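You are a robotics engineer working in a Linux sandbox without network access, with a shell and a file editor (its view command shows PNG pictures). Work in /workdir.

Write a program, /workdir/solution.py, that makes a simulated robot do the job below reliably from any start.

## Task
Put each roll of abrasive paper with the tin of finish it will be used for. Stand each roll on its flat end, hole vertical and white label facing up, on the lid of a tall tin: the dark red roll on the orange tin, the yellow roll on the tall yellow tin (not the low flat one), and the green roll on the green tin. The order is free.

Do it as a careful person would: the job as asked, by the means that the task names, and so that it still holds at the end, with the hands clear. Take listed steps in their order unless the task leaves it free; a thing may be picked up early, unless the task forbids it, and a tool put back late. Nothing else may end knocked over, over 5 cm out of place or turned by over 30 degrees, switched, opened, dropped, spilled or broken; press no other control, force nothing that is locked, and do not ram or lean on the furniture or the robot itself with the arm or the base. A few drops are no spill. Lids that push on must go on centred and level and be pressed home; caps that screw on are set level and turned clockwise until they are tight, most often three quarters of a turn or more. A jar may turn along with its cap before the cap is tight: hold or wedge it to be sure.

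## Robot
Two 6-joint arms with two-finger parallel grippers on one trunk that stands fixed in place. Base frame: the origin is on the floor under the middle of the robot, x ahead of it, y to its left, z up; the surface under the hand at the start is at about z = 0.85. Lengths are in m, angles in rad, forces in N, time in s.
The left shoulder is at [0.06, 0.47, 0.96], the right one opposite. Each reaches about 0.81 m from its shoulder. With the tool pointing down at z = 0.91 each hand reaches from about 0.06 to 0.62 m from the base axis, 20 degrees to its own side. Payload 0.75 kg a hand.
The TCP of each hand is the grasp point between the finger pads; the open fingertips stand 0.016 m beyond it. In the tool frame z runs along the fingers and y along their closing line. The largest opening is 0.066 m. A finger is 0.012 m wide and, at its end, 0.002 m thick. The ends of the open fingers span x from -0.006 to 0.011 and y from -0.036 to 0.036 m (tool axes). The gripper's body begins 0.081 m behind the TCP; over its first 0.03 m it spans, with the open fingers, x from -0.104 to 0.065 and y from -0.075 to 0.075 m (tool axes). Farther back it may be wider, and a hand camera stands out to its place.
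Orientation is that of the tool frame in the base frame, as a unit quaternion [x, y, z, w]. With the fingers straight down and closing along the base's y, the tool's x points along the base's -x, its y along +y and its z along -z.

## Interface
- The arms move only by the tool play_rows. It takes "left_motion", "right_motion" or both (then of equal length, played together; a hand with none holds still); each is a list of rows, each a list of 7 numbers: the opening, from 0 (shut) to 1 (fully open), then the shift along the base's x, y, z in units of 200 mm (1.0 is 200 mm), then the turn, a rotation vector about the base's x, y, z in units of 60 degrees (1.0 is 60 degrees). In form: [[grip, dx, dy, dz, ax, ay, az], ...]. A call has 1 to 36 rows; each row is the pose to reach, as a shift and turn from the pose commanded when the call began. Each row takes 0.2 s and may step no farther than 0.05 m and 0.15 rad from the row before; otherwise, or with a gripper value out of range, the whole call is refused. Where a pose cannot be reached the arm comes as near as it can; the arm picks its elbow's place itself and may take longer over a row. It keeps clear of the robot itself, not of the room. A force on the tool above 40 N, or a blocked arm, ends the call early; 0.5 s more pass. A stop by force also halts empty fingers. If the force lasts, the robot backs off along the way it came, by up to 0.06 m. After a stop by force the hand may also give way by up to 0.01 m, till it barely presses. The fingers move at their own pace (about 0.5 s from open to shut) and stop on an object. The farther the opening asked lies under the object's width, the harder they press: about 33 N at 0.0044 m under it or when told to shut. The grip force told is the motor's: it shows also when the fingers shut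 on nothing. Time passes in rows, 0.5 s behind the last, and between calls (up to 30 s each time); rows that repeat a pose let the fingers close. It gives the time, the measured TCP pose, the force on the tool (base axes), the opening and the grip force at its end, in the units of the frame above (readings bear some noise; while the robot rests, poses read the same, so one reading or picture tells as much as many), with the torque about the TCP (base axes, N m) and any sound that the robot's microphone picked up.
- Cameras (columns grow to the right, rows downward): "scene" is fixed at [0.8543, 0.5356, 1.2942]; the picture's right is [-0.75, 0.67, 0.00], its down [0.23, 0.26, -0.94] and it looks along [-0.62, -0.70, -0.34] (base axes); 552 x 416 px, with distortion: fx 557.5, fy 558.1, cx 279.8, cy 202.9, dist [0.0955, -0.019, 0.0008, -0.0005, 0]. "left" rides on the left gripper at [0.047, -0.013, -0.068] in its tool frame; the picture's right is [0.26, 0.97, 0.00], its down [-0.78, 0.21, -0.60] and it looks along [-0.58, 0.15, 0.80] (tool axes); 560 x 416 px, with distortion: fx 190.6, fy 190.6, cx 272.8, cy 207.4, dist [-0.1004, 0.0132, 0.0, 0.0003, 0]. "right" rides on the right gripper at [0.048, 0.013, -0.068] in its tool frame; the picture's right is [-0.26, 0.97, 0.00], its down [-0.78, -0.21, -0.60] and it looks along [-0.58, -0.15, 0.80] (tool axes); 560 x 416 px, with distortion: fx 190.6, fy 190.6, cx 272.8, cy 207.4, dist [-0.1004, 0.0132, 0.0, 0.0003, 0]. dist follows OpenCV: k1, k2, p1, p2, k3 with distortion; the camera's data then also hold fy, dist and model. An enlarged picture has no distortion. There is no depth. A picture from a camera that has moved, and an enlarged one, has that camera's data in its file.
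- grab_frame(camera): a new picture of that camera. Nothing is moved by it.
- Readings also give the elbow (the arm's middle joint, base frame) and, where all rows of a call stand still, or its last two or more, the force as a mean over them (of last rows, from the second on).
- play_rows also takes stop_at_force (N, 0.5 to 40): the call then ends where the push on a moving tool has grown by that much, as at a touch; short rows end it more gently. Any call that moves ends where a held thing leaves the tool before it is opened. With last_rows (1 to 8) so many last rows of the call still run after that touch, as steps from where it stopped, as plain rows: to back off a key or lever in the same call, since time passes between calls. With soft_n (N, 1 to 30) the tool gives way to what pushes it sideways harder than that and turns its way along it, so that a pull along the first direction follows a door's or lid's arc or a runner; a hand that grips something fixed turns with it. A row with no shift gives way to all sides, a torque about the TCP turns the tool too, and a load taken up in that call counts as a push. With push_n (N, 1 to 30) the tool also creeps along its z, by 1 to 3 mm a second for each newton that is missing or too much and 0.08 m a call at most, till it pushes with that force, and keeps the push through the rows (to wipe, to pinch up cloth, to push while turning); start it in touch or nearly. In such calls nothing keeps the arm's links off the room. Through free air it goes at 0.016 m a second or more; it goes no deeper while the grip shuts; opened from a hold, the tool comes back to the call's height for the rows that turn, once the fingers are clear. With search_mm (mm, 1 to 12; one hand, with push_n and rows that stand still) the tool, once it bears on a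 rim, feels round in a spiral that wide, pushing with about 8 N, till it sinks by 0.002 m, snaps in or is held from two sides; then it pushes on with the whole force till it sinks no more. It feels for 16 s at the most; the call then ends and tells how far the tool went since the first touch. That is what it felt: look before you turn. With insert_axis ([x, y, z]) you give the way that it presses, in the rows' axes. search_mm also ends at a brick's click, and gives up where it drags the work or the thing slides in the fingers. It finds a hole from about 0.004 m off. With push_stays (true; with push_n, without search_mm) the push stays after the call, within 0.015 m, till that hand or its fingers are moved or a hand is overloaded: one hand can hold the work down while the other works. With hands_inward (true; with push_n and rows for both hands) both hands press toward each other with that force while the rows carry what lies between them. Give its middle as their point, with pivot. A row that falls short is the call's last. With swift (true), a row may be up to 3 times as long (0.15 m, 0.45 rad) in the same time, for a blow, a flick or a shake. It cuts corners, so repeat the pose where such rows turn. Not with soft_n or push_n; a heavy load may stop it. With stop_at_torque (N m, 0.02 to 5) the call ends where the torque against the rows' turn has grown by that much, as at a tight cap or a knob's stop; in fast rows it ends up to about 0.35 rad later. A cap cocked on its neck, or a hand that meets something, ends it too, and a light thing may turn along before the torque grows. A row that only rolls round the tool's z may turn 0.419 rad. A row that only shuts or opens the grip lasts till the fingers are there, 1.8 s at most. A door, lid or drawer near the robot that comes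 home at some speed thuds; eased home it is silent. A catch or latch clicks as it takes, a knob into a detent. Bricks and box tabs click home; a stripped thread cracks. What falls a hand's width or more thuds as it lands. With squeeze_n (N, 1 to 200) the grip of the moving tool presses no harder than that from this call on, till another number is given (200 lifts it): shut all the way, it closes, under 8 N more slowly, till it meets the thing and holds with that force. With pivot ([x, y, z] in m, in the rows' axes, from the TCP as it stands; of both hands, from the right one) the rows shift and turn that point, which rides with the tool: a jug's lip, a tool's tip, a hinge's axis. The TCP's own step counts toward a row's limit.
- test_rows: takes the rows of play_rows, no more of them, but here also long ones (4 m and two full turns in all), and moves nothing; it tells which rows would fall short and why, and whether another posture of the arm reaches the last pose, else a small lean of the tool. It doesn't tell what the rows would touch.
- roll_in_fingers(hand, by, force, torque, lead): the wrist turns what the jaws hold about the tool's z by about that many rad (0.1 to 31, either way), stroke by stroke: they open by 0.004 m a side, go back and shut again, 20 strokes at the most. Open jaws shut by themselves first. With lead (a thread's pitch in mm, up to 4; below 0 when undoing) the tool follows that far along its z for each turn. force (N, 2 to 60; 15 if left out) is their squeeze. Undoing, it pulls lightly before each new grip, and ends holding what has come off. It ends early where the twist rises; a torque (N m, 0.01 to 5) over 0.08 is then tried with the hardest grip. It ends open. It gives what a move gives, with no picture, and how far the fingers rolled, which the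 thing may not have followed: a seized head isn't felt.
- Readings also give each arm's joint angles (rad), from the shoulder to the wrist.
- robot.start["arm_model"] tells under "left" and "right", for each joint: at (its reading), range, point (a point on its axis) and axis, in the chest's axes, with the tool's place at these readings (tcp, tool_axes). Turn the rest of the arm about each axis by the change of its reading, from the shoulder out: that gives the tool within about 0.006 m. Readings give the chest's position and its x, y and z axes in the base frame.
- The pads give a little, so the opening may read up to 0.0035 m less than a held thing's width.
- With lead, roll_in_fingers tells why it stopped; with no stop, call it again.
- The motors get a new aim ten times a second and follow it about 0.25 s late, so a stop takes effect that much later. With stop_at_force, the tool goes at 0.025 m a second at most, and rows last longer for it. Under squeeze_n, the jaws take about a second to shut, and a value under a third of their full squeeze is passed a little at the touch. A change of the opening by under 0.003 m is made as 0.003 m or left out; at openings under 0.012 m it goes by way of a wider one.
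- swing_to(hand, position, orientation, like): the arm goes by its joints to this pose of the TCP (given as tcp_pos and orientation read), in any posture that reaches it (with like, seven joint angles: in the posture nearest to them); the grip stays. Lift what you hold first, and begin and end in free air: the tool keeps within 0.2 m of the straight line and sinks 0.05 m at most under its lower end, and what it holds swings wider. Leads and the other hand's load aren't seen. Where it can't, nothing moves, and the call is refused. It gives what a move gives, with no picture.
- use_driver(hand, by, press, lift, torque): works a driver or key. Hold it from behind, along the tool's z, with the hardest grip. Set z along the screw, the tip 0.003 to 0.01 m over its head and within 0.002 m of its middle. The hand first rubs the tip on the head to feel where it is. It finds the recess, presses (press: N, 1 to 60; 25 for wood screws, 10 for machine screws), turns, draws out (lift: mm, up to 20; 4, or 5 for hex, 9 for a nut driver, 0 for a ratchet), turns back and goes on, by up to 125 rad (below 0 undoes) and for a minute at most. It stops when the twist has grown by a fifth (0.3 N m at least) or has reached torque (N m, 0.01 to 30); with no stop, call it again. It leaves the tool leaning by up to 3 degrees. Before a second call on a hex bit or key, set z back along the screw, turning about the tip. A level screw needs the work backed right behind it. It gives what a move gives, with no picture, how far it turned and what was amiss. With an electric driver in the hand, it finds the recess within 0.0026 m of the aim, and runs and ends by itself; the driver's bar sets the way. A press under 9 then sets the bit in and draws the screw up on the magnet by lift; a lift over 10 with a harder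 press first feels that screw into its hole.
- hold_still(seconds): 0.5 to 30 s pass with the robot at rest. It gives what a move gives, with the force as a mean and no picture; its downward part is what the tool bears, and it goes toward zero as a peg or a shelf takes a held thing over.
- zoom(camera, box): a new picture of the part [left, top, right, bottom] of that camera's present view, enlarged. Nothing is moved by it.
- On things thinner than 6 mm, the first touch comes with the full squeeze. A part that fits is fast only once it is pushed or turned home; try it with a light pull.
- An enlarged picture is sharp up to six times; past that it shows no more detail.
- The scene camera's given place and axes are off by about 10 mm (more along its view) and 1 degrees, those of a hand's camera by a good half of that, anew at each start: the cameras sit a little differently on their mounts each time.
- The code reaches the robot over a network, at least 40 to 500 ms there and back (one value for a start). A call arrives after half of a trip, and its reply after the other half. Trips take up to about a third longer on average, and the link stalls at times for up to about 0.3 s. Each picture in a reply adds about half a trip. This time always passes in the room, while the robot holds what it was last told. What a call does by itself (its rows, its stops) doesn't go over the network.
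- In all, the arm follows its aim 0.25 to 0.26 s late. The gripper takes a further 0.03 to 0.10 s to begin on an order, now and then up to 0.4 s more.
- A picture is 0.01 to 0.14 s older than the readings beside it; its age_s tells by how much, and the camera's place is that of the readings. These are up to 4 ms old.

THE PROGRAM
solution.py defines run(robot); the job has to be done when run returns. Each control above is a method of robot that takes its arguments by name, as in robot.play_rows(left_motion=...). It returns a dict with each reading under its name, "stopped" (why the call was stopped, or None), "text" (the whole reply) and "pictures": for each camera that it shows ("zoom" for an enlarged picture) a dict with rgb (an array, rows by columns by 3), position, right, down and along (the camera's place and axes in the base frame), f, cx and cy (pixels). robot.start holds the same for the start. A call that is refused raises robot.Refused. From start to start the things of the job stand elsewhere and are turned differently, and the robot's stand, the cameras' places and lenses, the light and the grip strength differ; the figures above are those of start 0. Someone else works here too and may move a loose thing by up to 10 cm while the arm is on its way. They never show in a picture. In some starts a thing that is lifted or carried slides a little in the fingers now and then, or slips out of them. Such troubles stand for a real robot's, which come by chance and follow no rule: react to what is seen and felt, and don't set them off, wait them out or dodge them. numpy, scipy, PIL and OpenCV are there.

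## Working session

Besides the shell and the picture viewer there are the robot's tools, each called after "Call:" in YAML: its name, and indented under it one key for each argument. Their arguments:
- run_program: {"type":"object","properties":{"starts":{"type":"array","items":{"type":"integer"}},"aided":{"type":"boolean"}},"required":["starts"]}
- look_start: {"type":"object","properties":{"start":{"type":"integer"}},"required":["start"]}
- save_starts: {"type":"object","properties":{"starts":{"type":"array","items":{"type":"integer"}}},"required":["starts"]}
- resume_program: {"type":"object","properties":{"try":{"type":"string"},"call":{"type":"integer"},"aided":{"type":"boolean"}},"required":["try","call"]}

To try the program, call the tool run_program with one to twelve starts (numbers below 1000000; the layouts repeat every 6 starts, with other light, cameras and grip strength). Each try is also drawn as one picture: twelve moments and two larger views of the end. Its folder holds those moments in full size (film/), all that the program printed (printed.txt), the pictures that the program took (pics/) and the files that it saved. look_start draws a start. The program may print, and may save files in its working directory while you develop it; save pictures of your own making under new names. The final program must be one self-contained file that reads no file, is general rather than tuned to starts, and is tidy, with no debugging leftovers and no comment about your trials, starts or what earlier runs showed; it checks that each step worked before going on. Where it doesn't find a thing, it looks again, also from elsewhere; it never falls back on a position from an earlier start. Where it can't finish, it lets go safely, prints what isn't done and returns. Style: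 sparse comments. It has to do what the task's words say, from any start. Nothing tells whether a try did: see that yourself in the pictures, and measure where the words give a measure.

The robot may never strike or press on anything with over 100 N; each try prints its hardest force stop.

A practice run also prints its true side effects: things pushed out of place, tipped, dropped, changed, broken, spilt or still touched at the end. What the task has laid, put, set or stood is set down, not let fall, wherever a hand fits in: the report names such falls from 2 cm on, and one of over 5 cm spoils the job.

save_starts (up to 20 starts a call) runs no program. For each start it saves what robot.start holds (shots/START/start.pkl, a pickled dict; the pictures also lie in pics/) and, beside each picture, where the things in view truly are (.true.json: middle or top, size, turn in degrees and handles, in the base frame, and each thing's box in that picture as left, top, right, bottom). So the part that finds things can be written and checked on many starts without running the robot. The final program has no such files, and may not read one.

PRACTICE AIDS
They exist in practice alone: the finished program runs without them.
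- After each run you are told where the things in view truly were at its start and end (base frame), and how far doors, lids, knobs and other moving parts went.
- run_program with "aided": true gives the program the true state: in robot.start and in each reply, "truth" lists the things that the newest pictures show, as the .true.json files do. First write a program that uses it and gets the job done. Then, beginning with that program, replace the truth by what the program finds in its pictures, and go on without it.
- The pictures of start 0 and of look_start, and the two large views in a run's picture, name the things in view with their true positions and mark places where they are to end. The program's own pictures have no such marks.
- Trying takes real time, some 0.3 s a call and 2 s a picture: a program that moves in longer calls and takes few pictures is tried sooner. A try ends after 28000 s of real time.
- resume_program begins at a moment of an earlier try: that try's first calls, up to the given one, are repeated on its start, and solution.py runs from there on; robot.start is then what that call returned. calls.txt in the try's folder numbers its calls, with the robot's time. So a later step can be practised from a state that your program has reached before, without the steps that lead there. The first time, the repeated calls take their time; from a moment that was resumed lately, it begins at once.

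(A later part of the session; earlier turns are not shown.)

View /workdir/view/a.png

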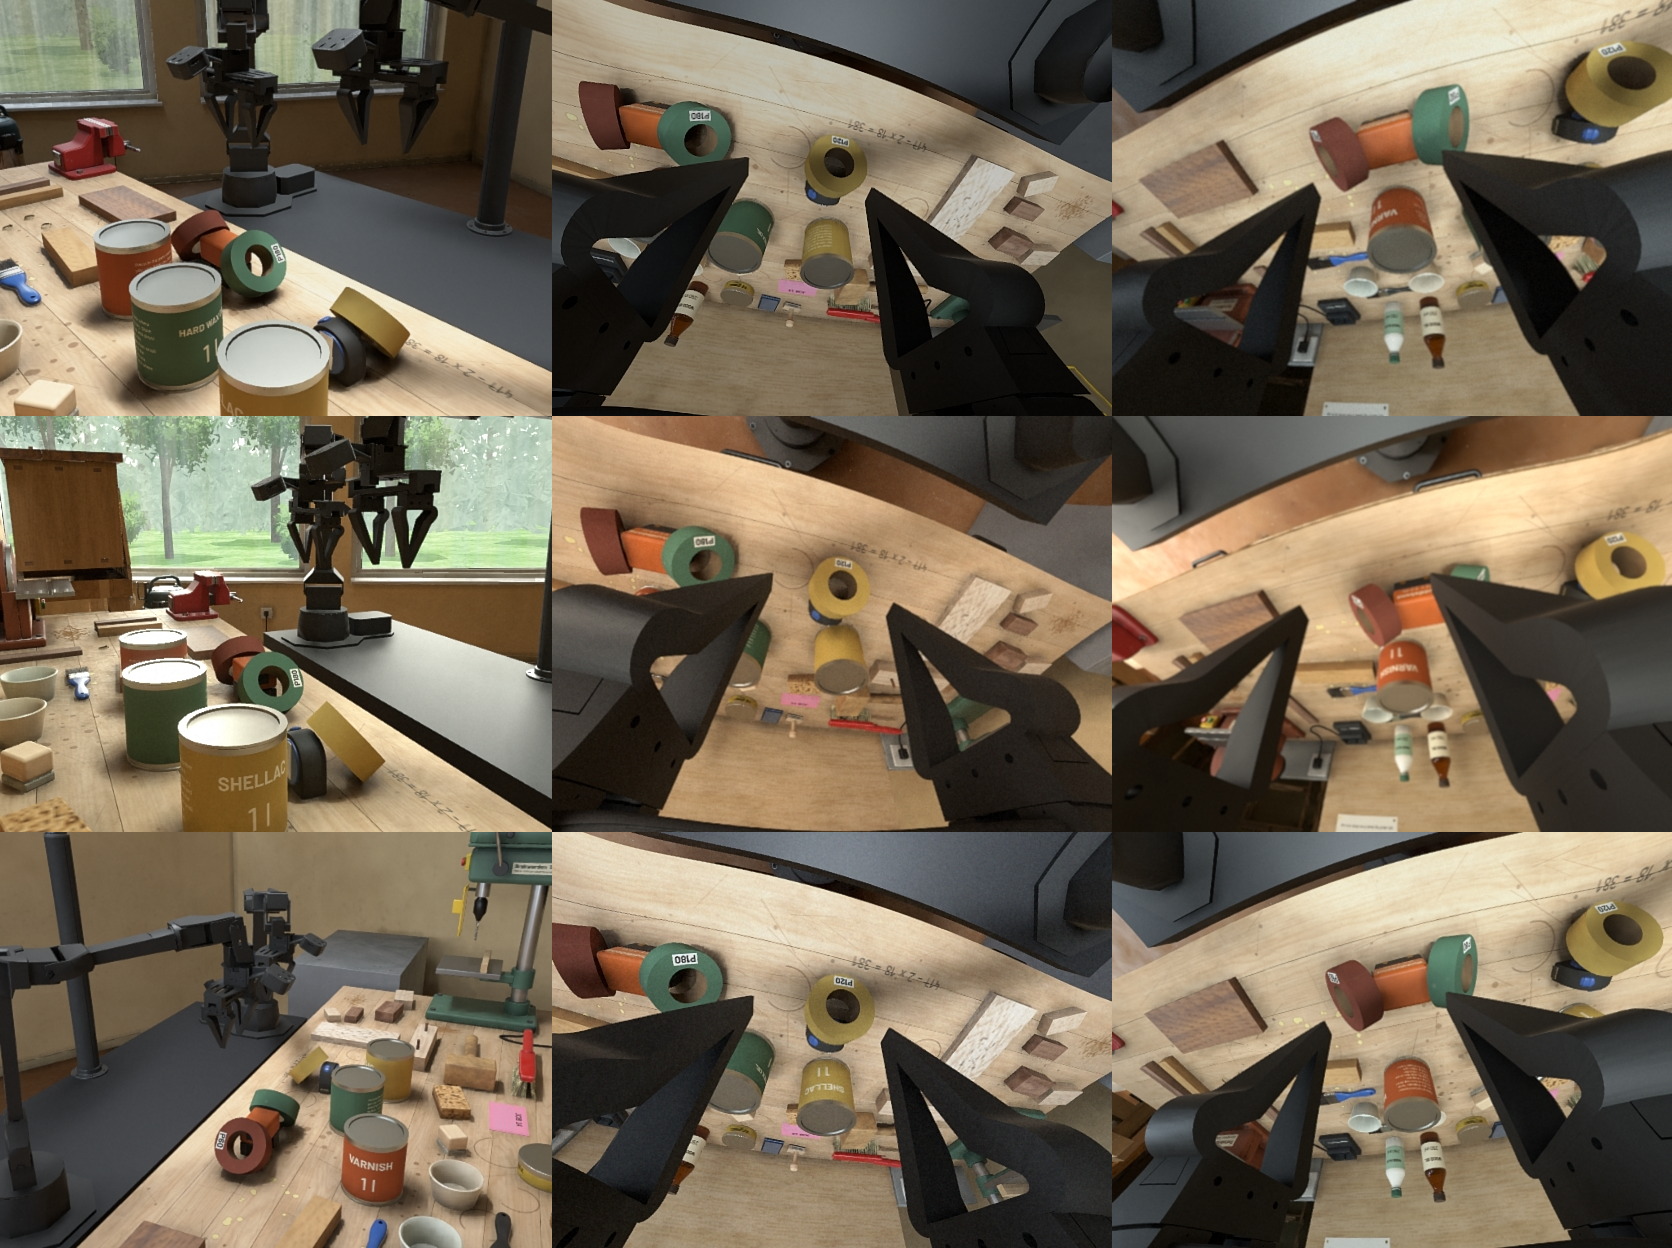

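View /workdir/view/b.png

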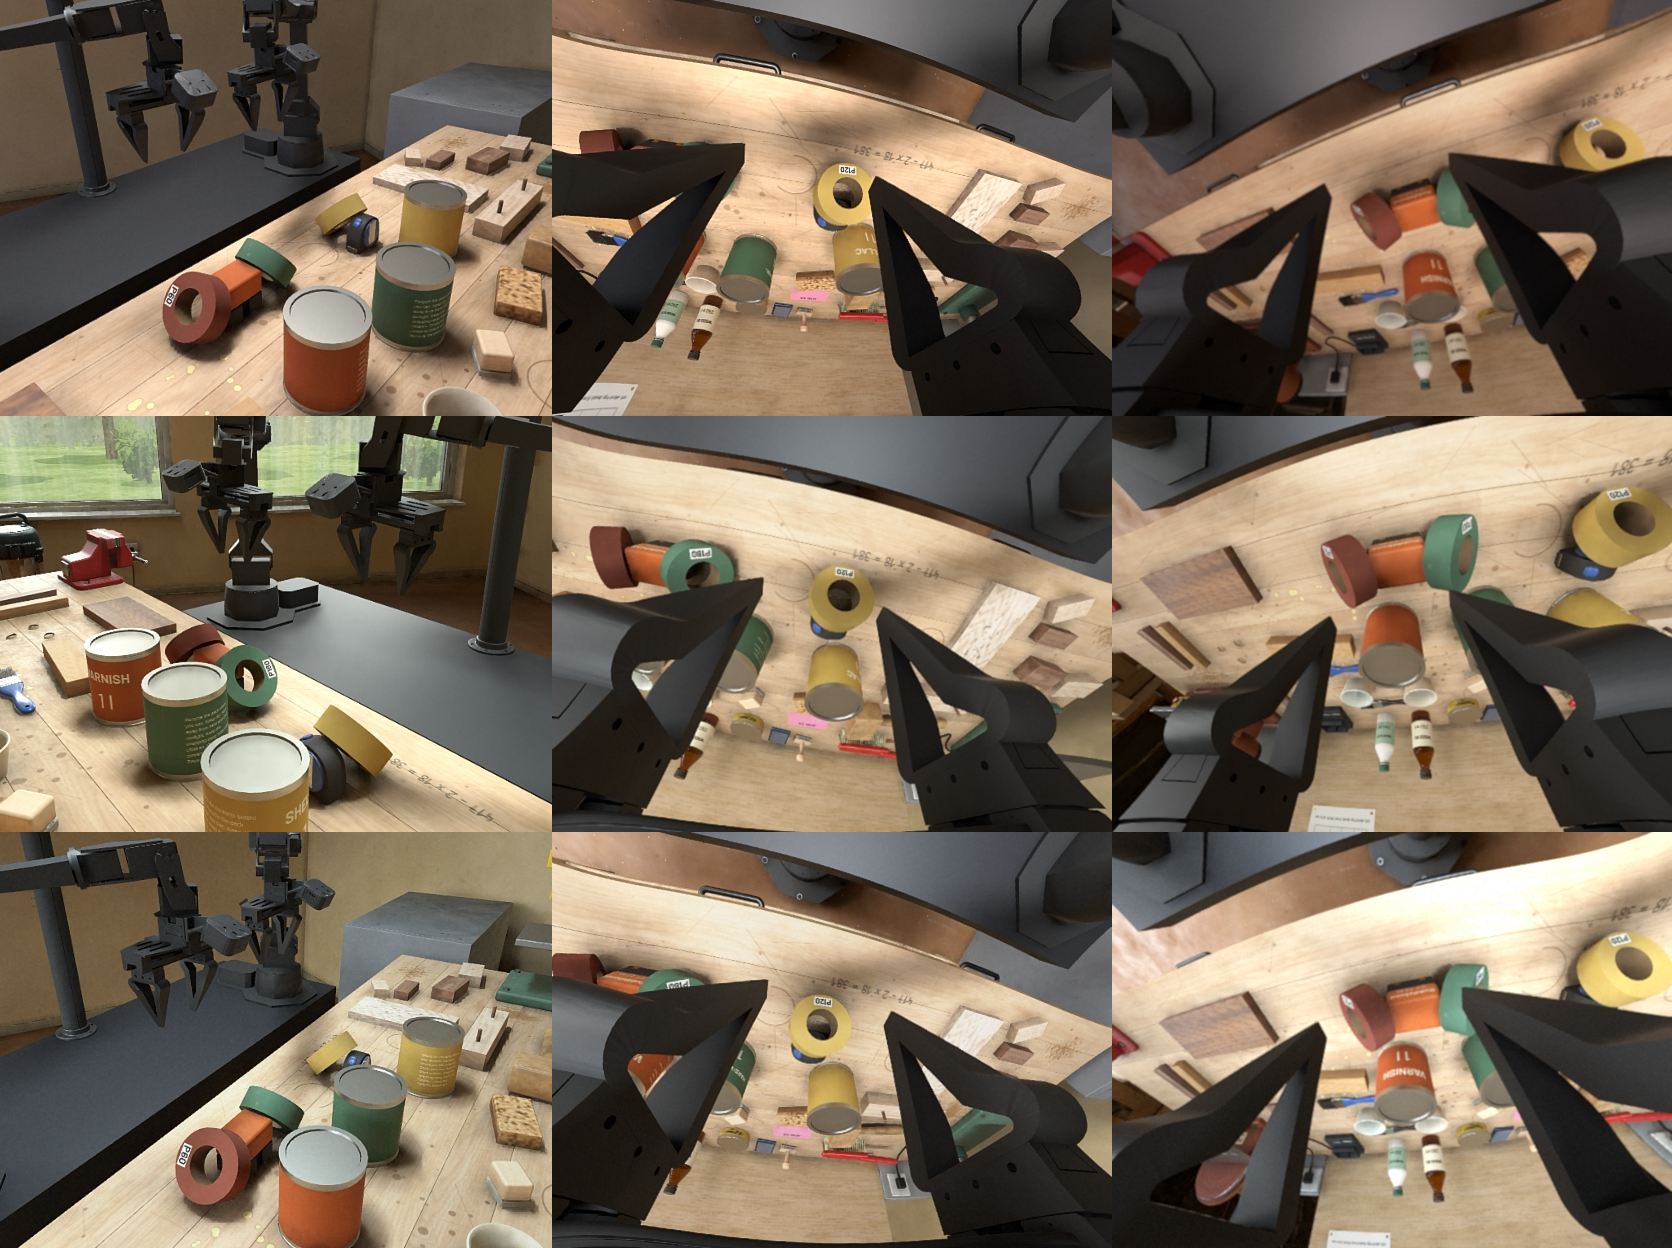

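```bash
cd /workdir; cat > /tmp/k.py <<'E'
import pickle,numpy as np
from scipy.spatial.transform import Rotation as R
np.set_printoptions(precision=4,suppress=True,linewidth=150)
for s in [0,1,7]:
  d=pickle.load(open(f'shots/{s}/start.pkl','rb'))
  for side in ['left','right']:
    m=d['arm_model'][side]
    P=np.array(m['point']);A=np.array(m['axis']);at=np.array(m['at'])
    T=np.eye(4);T[:3,:3]=np.array(m['tool_axes']).T;T[:3,3]=m['tcp']
    G=np.eye(4);pts=[];ax=[]
    for i in range(7):
        pts.append(G[:3,:3]@P[i]+G[:3,3]);ax.append(G[:3,:3]@A[i])
        r=R.from_rotvec(-at[i]*A[i]).as_matrix();H=np.eye(4);H[:3,:3]=r;H[:3,3]=P[i]-r@P[i];G=G@H
    if s==0: print(side);print(np.hstack([pts,ax]));print(G@T)
    for c in [side]:
        p=d['pictures'][c];Rt=R.from_quat(d[side+'_orientation']).as_matrix()
        print(s,c,Rt.T@(p['position']-d[side+'_tcp_pos']),Rt.T@p['along'],p['f'],p['cx'],p['cy'],p['dist'])
for s in range(18):
  d=pickle.load(open(f'shots/{s}/start.pkl','rb'));p=d['pictures']['scene'];l=d['pictures']['left'];print(s,p['position'],p['along'],p['f'],p['rgb'].shape,l['f'],l['rgb'].shape,d['left_tcp_pos'],d['right_tcp_pos'])
E
python3 /tmp/k.py
```

```text
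left
[[ 0.06    0.47   -0.0481  0.      0.     -1.    ]
 [ 0.06    0.47   -0.     -0.      1.      0.    ]
 [ 0.06    0.47    0.      0.      0.      0.    ]
 [ 0.1196  0.47    0.2999 -0.      1.      0.    ]
 [ 0.1196  0.47    0.5    -0.0001 -0.     -1.    ]
 [ 0.1196  0.47    0.6    -0.      1.      0.    ]
 [ 0.1196  0.47    0.7047 -0.0001  0.     -1.    ]]
[[ 1.      0.0008 -0.0007  0.1195]
 [-0.0008  1.     -0.      0.4701]
 [ 0.0007  0.      1.      0.7997]
 [ 0.      0.      0.      1.    ]]
0 left [ 0.0473 -0.0131 -0.0671] [-0.578   0.1528  0.8015] 190.6 272.8 207.4 [-0.1004  0.0132  0.      0.0003  0.    ]
right
[[ 0.06   -0.47   -0.048   0.      0.      1.    ]
 [ 0.06   -0.47    0.     -0.      1.      0.    ]
 [ 0.06   -0.47    0.      0.      0.      0.    ]
 [ 0.1195 -0.47    0.3    -0.      1.      0.    ]
 [ 0.1195 -0.47    0.5    -0.0001 -0.0001  1.    ]
 [ 0.1194 -0.47    0.6    -0.0001  1.      0.0001]
 [ 0.1194 -0.4701  0.7048 -0.     -0.0002  1.    ]]
[[ 1.     -0.0008 -0.0008  0.1193]
 [ 0.0008  1.     -0.0002 -0.47  ]
 [ 0.0009  0.0002  1.      0.7998]
 [ 0.      0.      0.      1.    ]]
0 right [ 0.0479  0.0125 -0.0681] [-0.5781 -0.153   0.8016] 190.6 272.8 207.4 [-0.1004  0.0132  0.      0.0003  0.    ]
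1 left [ 0.048  -0.0132 -0.0669] [-0.5775  0.1517  0.8021] 190.6 272.8 207.4 [-0.1004  0.0132  0.      0.0003  0.    ]
1 right [ 0.0475  0.0125 -0.0687] [-0.5783 -0.1536  0.8012] 190.6 272.8 207.4 [-0.1004  0.0132  0.      0.0003  0.    ]
7 left [ 0.0472 -0.0121 -0.0669] [-0.5754  0.1515  0.8037] 190.6 272.8 207.4 [-0.1004  0.0132  0.      0.0003  0.    ]
7 right [ 0.0475  0.0128 -0.0682] [-0.5768 -0.1525  0.8025] 190.6 272.8 207.4 [-0.1004  0.0132  0.      0.0003  0.    ]
0 [0.8543 0.5356 1.2942] [-0.625  -0.7003 -0.3447] 557.5 (416, 552, 3) 190.6 (416, 560, 3) [0.2769, 0.0874, 1.1224] [0.3138, -0.1648, 1.0925]
1 [0.7144 0.8015 1.1982] [-0.3994 -0.8954 -0.1965] 557.5 (416, 552, 3) 190.6 (416, 560, 3) [0.3036, 0.1835, 1.1207] [0.2728, -0.098, 1.0917]
2 [ 0.7441 -1.0428  1.4745] [-0.3576  0.8525 -0.3814] 557.5 (416, 552, 3) 190.6 (416, 560, 3) [0.2738, 0.0966, 1.0917] [0.3027, -0.1842, 1.0926]
3 [ 0.8835 -0.5635  1.3648] [-0.5993  0.6597 -0.4534] 498.6 (416, 552, 3) 190.6 (416, 560, 3) [0.2683, 0.1111, 1.0923] [0.2657, -0.1166, 1.0927]
4 [0.8168 0.5672 1.309 ] [-0.5865 -0.7287 -0.3536] 557.5 (416, 552, 3) 190.6 (416, 560, 3) [0.2725, 0.1009, 1.0918] [0.3096, -0.1721, 1.0919]
5 [ 0.7561 -0.6473  1.3714] [-0.478   0.7468 -0.4624] 501.3 (416, 552, 3) 190.6 (416, 560, 3) [0.2698, 0.1066, 1.0922] [0.3011, -0.1865, 1.0925]
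6 [ 0.3249 -0.7849  1.2216] [ 0.0235  0.9677 -0.251 ] 522.5 (416, 552, 3) 190.6 (416, 560, 3) [0.2767, 0.0876, 1.0921] [0.2957, -0.1952, 1.0928]
7 [ 0.8012 -0.5863  1.2237] [-0.5619  0.7884 -0.2504] 557.5 (416, 552, 3) 190.6 (416, 560, 3) [0.3456, 0.236, 1.0929] [0.2736, -0.0971, 1.0919]
8 [ 0.3341 -0.7963  1.305 ] [ 0.046   0.9385 -0.3422] 494.8 (416, 552, 3) 190.6 (416, 560, 3) [0.2749, 0.0927, 1.091] [0.3141, -0.1632, 1.0924]
9 [ 0.3369 -0.7162  1.3691] [ 0.0954  0.9027 -0.4196] 495.5 (416, 552, 3) 190.6 (416, 560, 3) [0.3065, 0.1777, 1.0925] [0.2601, -0.1292, 1.0925]
10 [0.3113 0.7509 1.2214] [ 0.0288 -0.972  -0.2332] 557.5 (416, 552, 3) 190.6 (416, 560, 3) [0.2808, 0.073, 1.0916] [0.2649, -0.1186, 1.092]
11 [ 0.2356 -1.1239  1.2653] [ 0.1541  0.967  -0.203 ] 557.5 (416, 552, 3) 190.6 (416, 560, 3) [0.2752, 0.0916, 1.0918] [0.3101, -0.1713, 1.092]
12 [ 0.6578 -0.6851  1.3455] [-0.4173  0.8038 -0.4239] 523.6 (416, 552, 3) 190.6 (416, 560, 3) [0.2673, 0.1127, 1.0926] [0.2977, -0.1922, 1.093]
13 [ 0.6398 -0.6428  1.3103] [-0.3685  0.8541 -0.367 ] 545.3 (416, 552, 3) 190.6 (416, 560, 3) [0.3034, 0.1835, 1.0927] [0.2799, -0.0758, 1.0915]
14 [ 0.3723 -0.7655  1.3903] [-0.0139  0.8979 -0.44  ] 504.1 (416, 552, 3) 190.6 (416, 560, 3) [0.2787, 0.0802, 1.091] [0.303, -0.1836, 1.0927]
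15 [ 0.8047 -0.603   1.3934] [-0.5204  0.7009 -0.4878] 484.4 (416, 552, 3) 190.6 (416, 560, 3) [0.3057, 0.1783, 1.0925] [0.2648, -0.119, 1.0929]
16 [0.7951 0.5865 1.3021] [-0.5644 -0.7498 -0.3452] 557.5 (416, 552, 3) 190.6 (416, 560, 3) [0.2833, 0.0632, 1.0913] [0.313, -0.1663, 1.0919]
17 [ 0.8638 -0.6383  1.1859] [-0.6086  0.7727 -0.1804] 557.5 (416, 552, 3) 190.6 (416, 560, 3) [0.2819, 0.0684, 1.0915] [0.3057, -0.1788, 1.0924]
```

```bash
cd /workdir; cat > solution.py <<'E'
import pickle, time
import numpy as np
from scipy.spatial.transform import Rotation as R
def run(robot):
    log=[]
    def call(name,**k):
        t=time.time()
        try: r=getattr(robot,name)(**k)
        except robot.Refused as e:
            print(name,'refused',e); return None
        log.append((name,k,r))
        print(name,round(time.time()-t,1),'pics',list(r.get('pictures',{}).keys()),'keys',len(r),r.get('stopped'))
        return r
    print(robot.start.keys()); print(dir(robot))
    r=call('test_rows',right_motion=[[1,0,0,0.1,0,0,0],[1,2,0,0.1,0,0,0]]); print(r['text'])
    r=call('play_rows',left_motion=[[1,0,0.2*i,0.05*i,0,0,0] for i in range(1,6)]); print(r['text']); print(r.keys())
    down=R.from_quat([0,1,0,0])
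    sc=robot.start['pictures']['scene']
    def zoomat(p,h):
        d=np.array(p)-sc['position'];u=sc['cx']+sc['f']*d@sc['right']/(d@sc['along']);v=sc['cy']+sc['f']*d@sc['down']/(d@sc['along'])
        return call('zoom',camera='scene',box=[int(u-h),int(max(0,v-h)),int(u+h),int(max(0,v-h)+2*h)])
    pos=np.array([0.40,-0.2,1.05])
    v=pos-sc['position'];az=np.arctan2(v[1],v[0])
    for i,a in enumerate([az-np.pi,az-np.pi/2,az-3*np.pi/2]):
        q=(R.from_rotvec([0,0,a])*down).as_quat()
        r=call('swing_to',hand='right',position=pos.tolist(),orientation=q.tolist())
        if r is None: continue
        if i==0: print(r['text'])
        r=call('grab_frame',camera='scene')
        if i==0: print(r['text'], r.keys())
        r=zoomat(pos+[0,0,0.08],150)
        if i==0: print(r['text'], {k:(v if k!='rgb' else v.shape) for k,v in r['pictures']['zoom'].items()})
        r=zoomat(pos+[0,0,0.03],70)
        call('grab_frame',camera='right')
    for g in [0.7,0.4,0.0]:
        r=call('play_rows',right_motion=[[g,0,0,0,0,0,0]]*3)
        print(r['right_width'],r['right_gripper_force'])
        call('grab_frame',camera='right')
    zoomat(pos+[0,0,0.03],70)
    r=call('zoom',camera='right',box=[140,100,420,310])
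    print({k:(v if k!='rgb' else v.shape) for k,v in r['pictures']['zoom'].items()})
    r=call('hold_still',seconds=0.5); print(r['text'])
    pickle.dump(log,open('log.pkl','wb'))
E
```

```text
(no output)
```

Call:
run_program:
  starts: [3]
  aided: true

```text
start 3: the program ran to its end; ended at 21 s after 26 calls; force stops 0; side effects: none; picture: runs/003_start3/film.png
truly, at the start (base frame, m): abrasive roll middle [0.4, -0.195, 0.901], turned -90.0 degrees; varnish tin middle [0.599, -0.148, 0.909], turned -126.0 degrees; abrasive roll middle [0.394, 0.184, 0.899], turned -89.0 degrees; shellac tin middle [0.546, 0.261, 0.909], turned -102.0 degrees; abrasive roll middle [0.4, -0.045, 0.901], turned -90.0 degrees; hard wax oil tin middle [0.628, 0.025, 0.909], turned -179.0 degrees; battery pack middle [0.4, -0.12, 0.885], turned -90.0 degrees; tape measure middle [0.45, 0.18, 0.883], turned -90.0 degrees; oak rail middle [0.57, -0.35, 0.865], turned -97.0 degrees
truly, at the end (base frame, m): abrasive roll middle [0.4, -0.195, 0.901], turned -90.0 degrees; varnish tin middle [0.599, -0.148, 0.909], turned -126.0 degrees; abrasive roll middle [0.394, 0.184, 0.899], turned -89.0 degrees; shellac tin middle [0.546, 0.261, 0.909], turned -102.0 degrees; abrasive roll middle [0.4, -0.045, 0.901], turned -90.0 degrees; hard wax oil tin middle [0.628, 0.025, 0.909], turned -179.0 degrees; battery pack middle [0.4, -0.12, 0.885], turned -90.0 degrees; oak rail middle [0.57, -0.35, 0.865], turned -97.0 degrees; tape measure middle [0.45, 0.18, 0.883], turned -90.0 degrees; glue brush middle [0.67, -0.33, 0.857], turned -90.0 degrees; walnut board middle [0.38, -0.52, 0.861], turned -90.0 degrees; ash board middle [0.43, 0.5, 0.86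], turned 0.0 degrees; middle bench drawer middle [0.479, -0.025, 0.695], slid to 0.0 (shut 0.0, open 0.36); oil dish middle [0.77, -0.12, 0.873], turned -90.0 degrees; wood shaving middle [0.54, -0.55, 0.852], turned -128.0 degrees; ash offcut middle [0.315, 0.64, 0.862], turned -60.0 degrees
truly, parts that move: right dowel slides from 0 (shut) to 14 (open) mm: 0 at the start, 0 to 0 on the way, 0 at the end; middle bench drawer slides from 0 (shut) to 360 (open) mm: 0 at the start, 0 to 0 on the way, 0 at the end
, 1.625, 1.307]
right_elbow: [0.1649, -0.385, 1.234]
chest position: [-0.0002, -0.0, 0.9599]
chest axes: [[1.0, 0.0, 0.0], [0.0, 1.0, 0.0], [0.0, 0.0, 1.0]]
grab_frame 1.7 pics ['scene'] keys 5 None
taken dict_keys(['stopped', 'text', 'taken', 'truth', 'pictures'])
zoom 1.1 pics ['zoom'] keys 5 None
1.41 times; it has an f, cx and cy of its own {'position': array([ 0.8835, -0.5635,  1.3648]), 'right': array([0.7402, 0.6724, 0.    ]), 'down': array([ 0.3049, -0.3356, -0.8913]), 'along': array([-0.5993,  0.6597, -0.4534]), 'f': 702.0, 'cx': 393.0, 'cy': 274.3, 'age_s': 0.017, 'rgb': (417, 552, 3)}
zoom 1.7 pics ['zoom'] keys 5 None
grab_frame 2.6 pics ['right'] keys 5 None
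swing_to 4.0 pics [] keys 23 None
grab_frame 1.9 pics ['scene'] keys 5 None
zoom 1.3 pics ['zoom'] keys 5 None
zoom 0.8 pics ['zoom'] keys 5 None
grab_frame 2.0 pics ['right'] keys 5 None
swing_to 5.4 pics [] keys 23 None
grab_frame 1.2 pics ['scene'] keys 5 None
zoom 1.5 pics ['zoom'] keys 5 None
zoom 1.6 pics ['zoom'] keys 5 None
grab_frame 2.5 pics ['right'] keys 5 None
play_rows 2.4 pics [] keys 26 None
0.0461 0.1
grab_frame 1.6 pics ['right'] keys 5 None
play_rows 2.6 pics [] keys 26 None
0.0259 0.0
grab_frame 1.2 pics ['right'] keys 5 None
play_rows 3.3 pics [] keys 26 None
0.0 25.6
grab_frame 1.2 pics ['right'] keys 5 None
zoom 1.3 pics ['zoom'] keys 5 None
zoom 1.8 pics ['zoom'] keys 5 None
{'position': array([ 0.4385, -0.1687,  1.1118]), 'right': array([ 6.206e-01, -7.841e-01, -3.000e-04]), 'down': array([-0.6223, -0.4927,  0.6083]), 'along': array([-0.4771, -0.3773, -0.7938]), 'f': 340.3, 'cx': 264.4, 'cy': 211.8, 'age_s': 0.03, 'rgb': (414, 560, 3)}
hold_still 2.0 pics [] keys 25 None
time_s: 21.2
left_tcp_pos: [0.2691, 0.3101, 1.1424]
left_orientation: [-0.002, 1.0, 0.003, -0.007]
left_ft_force: [5.0, -4.5, 3.2]
left_mean force: [5.13, -4.66, 3.0]
left_wrist_torque: [0.09, 0.03, 0.04]
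left_width: 0.0659
left_gripper_force: 0.0
left_joint angles: [0.649, -0.274, 0.0, 1.585, 0.005, 1.847, 0.653]
left_elbow: [0.0408, 0.4849, 1.2652]
right_tcp_pos: [0.3996, -0.1999, 1.0441]
right_orientation: [0.894, 0.448, -0.007, 0.002]
right_ft_force: [-2.6, -2.4, 0.1]
right_mean force: [-3.31, -2.29, -0.48]
right_wrist_torque: [-0.11, 0.09, 0.03]
right_width: 0.0
right_gripper_force: 25.5
right_joint angles: [0.672, 0.267, 0.0, 1.269, 0.0, 1.618, 2.883]
right_elbow: [0.1669, -0.3852, 1.2339]
chest position: [-0.0002, -0.0, 0.9599]
chest axes: [[1.0, 0.0, 0.0], [0.0, 1.0, 0.0], [0.0, 0.0, 1.0]]
```

```bash
cd /workdir; ls runs/003_start3 runs/003_start3/pics | grep -v json; head -c 3500 runs/003_start3/printed.txt; python3 -c "
import cv2,glob,numpy as np
f=sorted(glob.glob('runs/003_start3/pics/*.png'))
z=[x for x in f if 'zoom' in x]
ims=[cv2.resize(cv2.imread(x),(552,416)) for x in z]
ims=[np.clip((i/255.)**0.55*255,0,255).astype(np.uint8) for i in ims]
while len(ims)<9: ims.append(ims[0]*0)
cv2.imwrite('view/a.png',np.vstack([np.hstack(ims[i:i+3]) for i in (0,3,6)]))
z=[x for x in f if 'right' in x][1:]
ims=[cv2.imread(x) for x in z]
cv2.imwrite('view/b.png',np.vstack([np.hstack(ims[i:i+3]) for i in (0,3)]))
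"
```

```text
runs/003_start3:
calls.txt
film
film.png
log.pkl
pics
printed.txt
solution.py

runs/003_start3/pics:
000_left.png
000_right.png
000_scene.png
004_scene.png
005_zoom.png
006_zoom.png
007_right.png
009_scene.png
010_zoom.png
011_zoom.png
012_right.png
014_scene.png
015_zoom.png
016_zoom.png
017_right.png
019_right.png
021_right.png
024_right.png
025_zoom.png
026_zoom.png
dict_keys(['stopped', 'text', 'time_s', 'left_tcp_pos', 'left_orientation', 'left_ft_force', 'left_wrist_torque', 'left_width', 'left_gripper_force', 'left_joint angles', 'left_elbow', 'right_tcp_pos', 'right_orientation', 'right_ft_force', 'right_wrist_torque', 'right_width', 'right_gripper_force', 'right_joint angles', 'right_elbow', 'chest position', 'chest axes', 'truth', 'pictures', 'arm_model'])
['Refused', '__class__', '__delattr__', '__dict__', '__dir__', '__doc__', '__eq__', '__firstlineno__', '__format__', '__ge__', '__getattr__', '__getattribute__', '__getstate__', '__gt__', '__hash__', '__init__', '__init_subclass__', '__le__', '__lt__', '__module__', '__ne__', '__new__', '__reduce__', '__reduce_ex__', '__repr__', '__setattr__', '__sizeof__', '__static_attributes__', '__str__', '__subclasshook__', '__weakref__', '_answer', '_n', 'start']
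test_rows 0.8 pics [] keys 5 None
right hand would fall short: row 2 (row 2: joint 5 at its end (1 is at the shoulder); short by 0.263 m and 0.0 rad; no clear posture reaches the last pose from here)
play_rows 2.4 pics [] keys 24 None
time_s: 2.0
left_tcp_pos: [0.2706, 0.3065, 1.1431]
left_orientation: [0.001, 1.0, 0.003, -0.004]
left_ft_force: [9.1, -7.8, 7.8]
left_wrist_torque: [-0.19, -0.31, 0.04]
left_width: 0.0659
left_gripper_force: 0.0
left_joint angles: [0.66, -0.264, 0.0, 1.573, 0.0, 1.845, 0.658]
left_elbow: [0.044, 0.483, 1.265]
right_tcp_pos: [0.2655, -0.1164, 1.0928]
right_orientation: [0.0, 1.0, -0.003, -0.002]
right_ft_force: [-0.6, -3.2, -2.6]
right_wrist_torque: [0.13, -0.14, 0.0]
right_width: 0.0659
right_gripper_force: 0.1
right_joint angles: [1.044, 0.187, 0.0, 1.222, 0.0, 1.742, 1.044]
right_elbow: [0.1169, -0.371, 1.2441]
left joints allow a turn about the tool's z of: [3.665, -2.269]
chest position: [-0.0002, -0.0, 0.9599]
chest axes: [[1.0, 0.0, 0.0], [0.0, 1.0, 0.0], [0.0, 0.0, 1.0]]
dict_keys(['stopped', 'text', 'time_s', 'left_tcp_pos', 'left_orientation', 'left_ft_force', 'left_wrist_torque', 'left_width', 'left_gripper_force', 'left_joint angles', 'left_elbow', 'right_tcp_pos', 'right_orientation', 'right_ft_force', 'right_wrist_torque', 'right_width', 'right_gripper_force', 'right_joint angles', 'right_elbow', "left joints allow a turn about the tool's z of", 'chest position', 'chest axes', 'truth', 'pictures'])
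swing_to 2.3 pics [] keys 23 None
time_s: 3.3
left_tcp_pos: [0.2698, 0.3084, 1.1432]
left_orientation: [0.0, 1.0, 0.004, -0.005]
left_ft_force: [8.3, -6.8, 6.5]
left_wrist_torque: [-0.13, -0.25, 0.07]
left_width: 0.0659
left_gripper_force: 0.1
left_joint angles: [0.654, -0.269, 0.0, 1.576, 0.0, 1.847, 0.654]
left_elbow: [0.0421, 0.4839, 1.2651]
right_tcp_pos: [0.398, -0.1986, 1.0489]
right_orientation: [0.311, 0.95, -0.002, -0.002]
right_ft_force: [1.5, 0.9, 6.4]
right_wrist_torque: [-0.23, 0.4, 0.02]
right_width: 0.0659
right_gripper_force: 0.0
right_joint angles: [0.675, 0.262, 0.0, 1.262, 0.002, 1.625, 1.307]
right_elbow: [0.1649, -0.385, 1.234]
chest position: [-0.0002, -0.0, 0.9599]
chest axes: [[1.0, 0.0, 0.0], [0.0, 1.0, 0.0], [0.0, 0.0, 1.0]]
grab_frame 1.7 pics ['scene'] keys 5 None
taken dict_keys(['stopped', 'text', 'taken', 'truth', 'pictures'])
zoom 1.1 pics ['zoom'] keys 5 None
1.41 times; it has an f, cx and cy of its own {'position': array([ 0.8835, -0.5635,  1.3648]), 'right': array([0.7402, 0.6724, 0.    ]), 'down': array([ 0.3049, -0.3356, -0.8913]), 'along': array([-0.5993,  0.6597, -0.4534]), 'f': 702.0, 'cx': 393.0, 'cy': 274.3, 'ag
```

View /workdir/view/a.png

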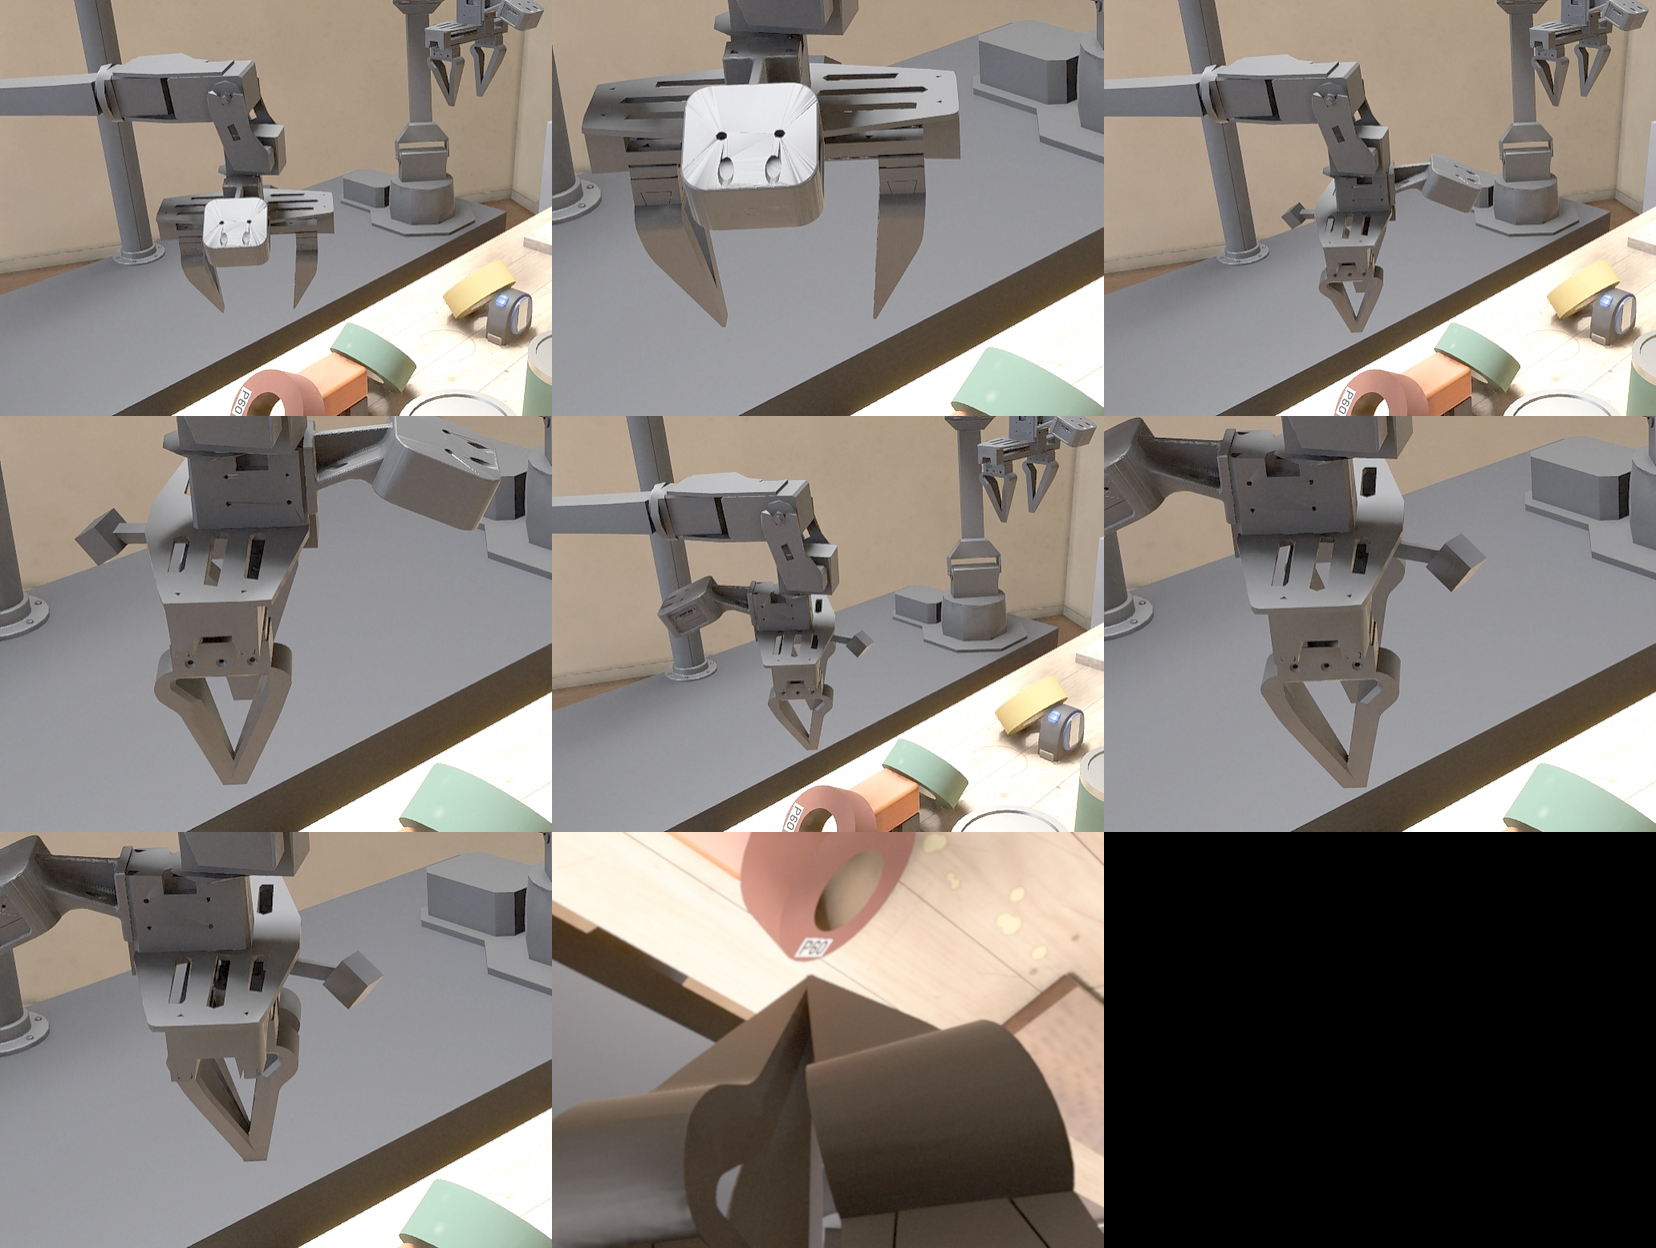

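View /workdir/view/b.png

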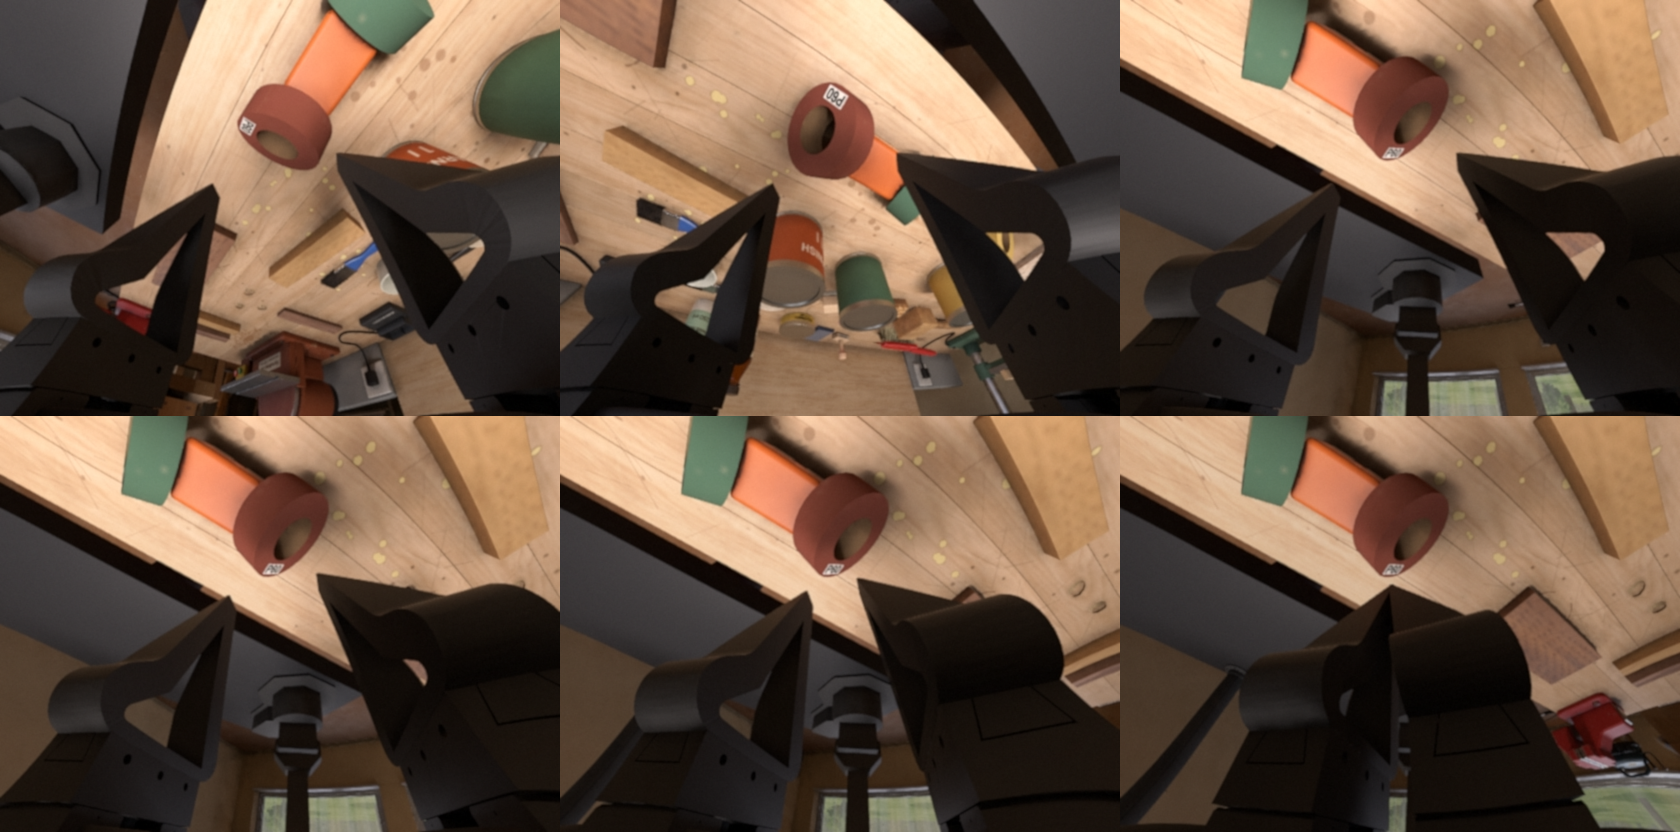

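```bash
cd /workdir; cat > /tmp/g.py <<'E'
import pickle,numpy as np,cv2
from scipy.spatial.transform import Rotation as R
log=pickle.load(open('runs/003_start3/log.pkl','rb'))
st=None;out=[]
for i,(n,k,r) in enumerate(log):
    if 'right_tcp_pos' in r: st=r
    if n=='zoom' and i in (4,5,9,10):
        p=r['pictures']['zoom'];Rt=R.from_quat(st['right_orientation']).as_matrix();t=np.array(st['right_tcp_pos'])
        sc=2.2 if i in(4,9) else 4.4
        a=(np.arange(660)-330)/sc/1000; b=(np.arange(660)-(590 if sc<3 else 520))/sc/1000
        A,B=np.meshgrid(a,b)
        L=np.stack([A*0,A,B],-1) if i<7 else np.stack([A,A*0+0.033*np.sign((p['position']-t)@Rt[:,1])*(sc>3),B],-1)
        W=L@Rt.T+t-p['position']
        u=p['cx']+p['f']*(W@p['right'])/(W@p['along']);v=p['cy']+p['f']*(W@p['down'])/(W@p['along'])
        im=cv2.remap(p['rgb'][:,:,::-1],u.astype('f4'),v.astype('f4'),1)
        im=np.clip((im/255.)**0.55*255,0,255).astype('u1')
        step=20 if sc<3 else 10
        for m in range(-300,300,step):
            x=int(330+m*sc);y=int((590 if sc<3 else 520)+m*sc)
            ov=im.copy();cv2.line(ov,(x,0),(x,659),(0,255,255),1);cv2.line(ov,(0,y),(659,y),(0,255,255),1);im=cv2.addWeighted(ov,.3,im,.7,0)
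            cv2.putText(im,str(m),(x,12),0,.35,(0,0,255));cv2.putText(im,str(m),(0,y),0,.35,(0,0,255))
        out.append(im)
cv2.imwrite('view/a.png',np.vstack([np.hstack(out[:2]),np.hstack(out[2:])]))
E
python3 /tmp/g.py
```

```text
(no output)
```

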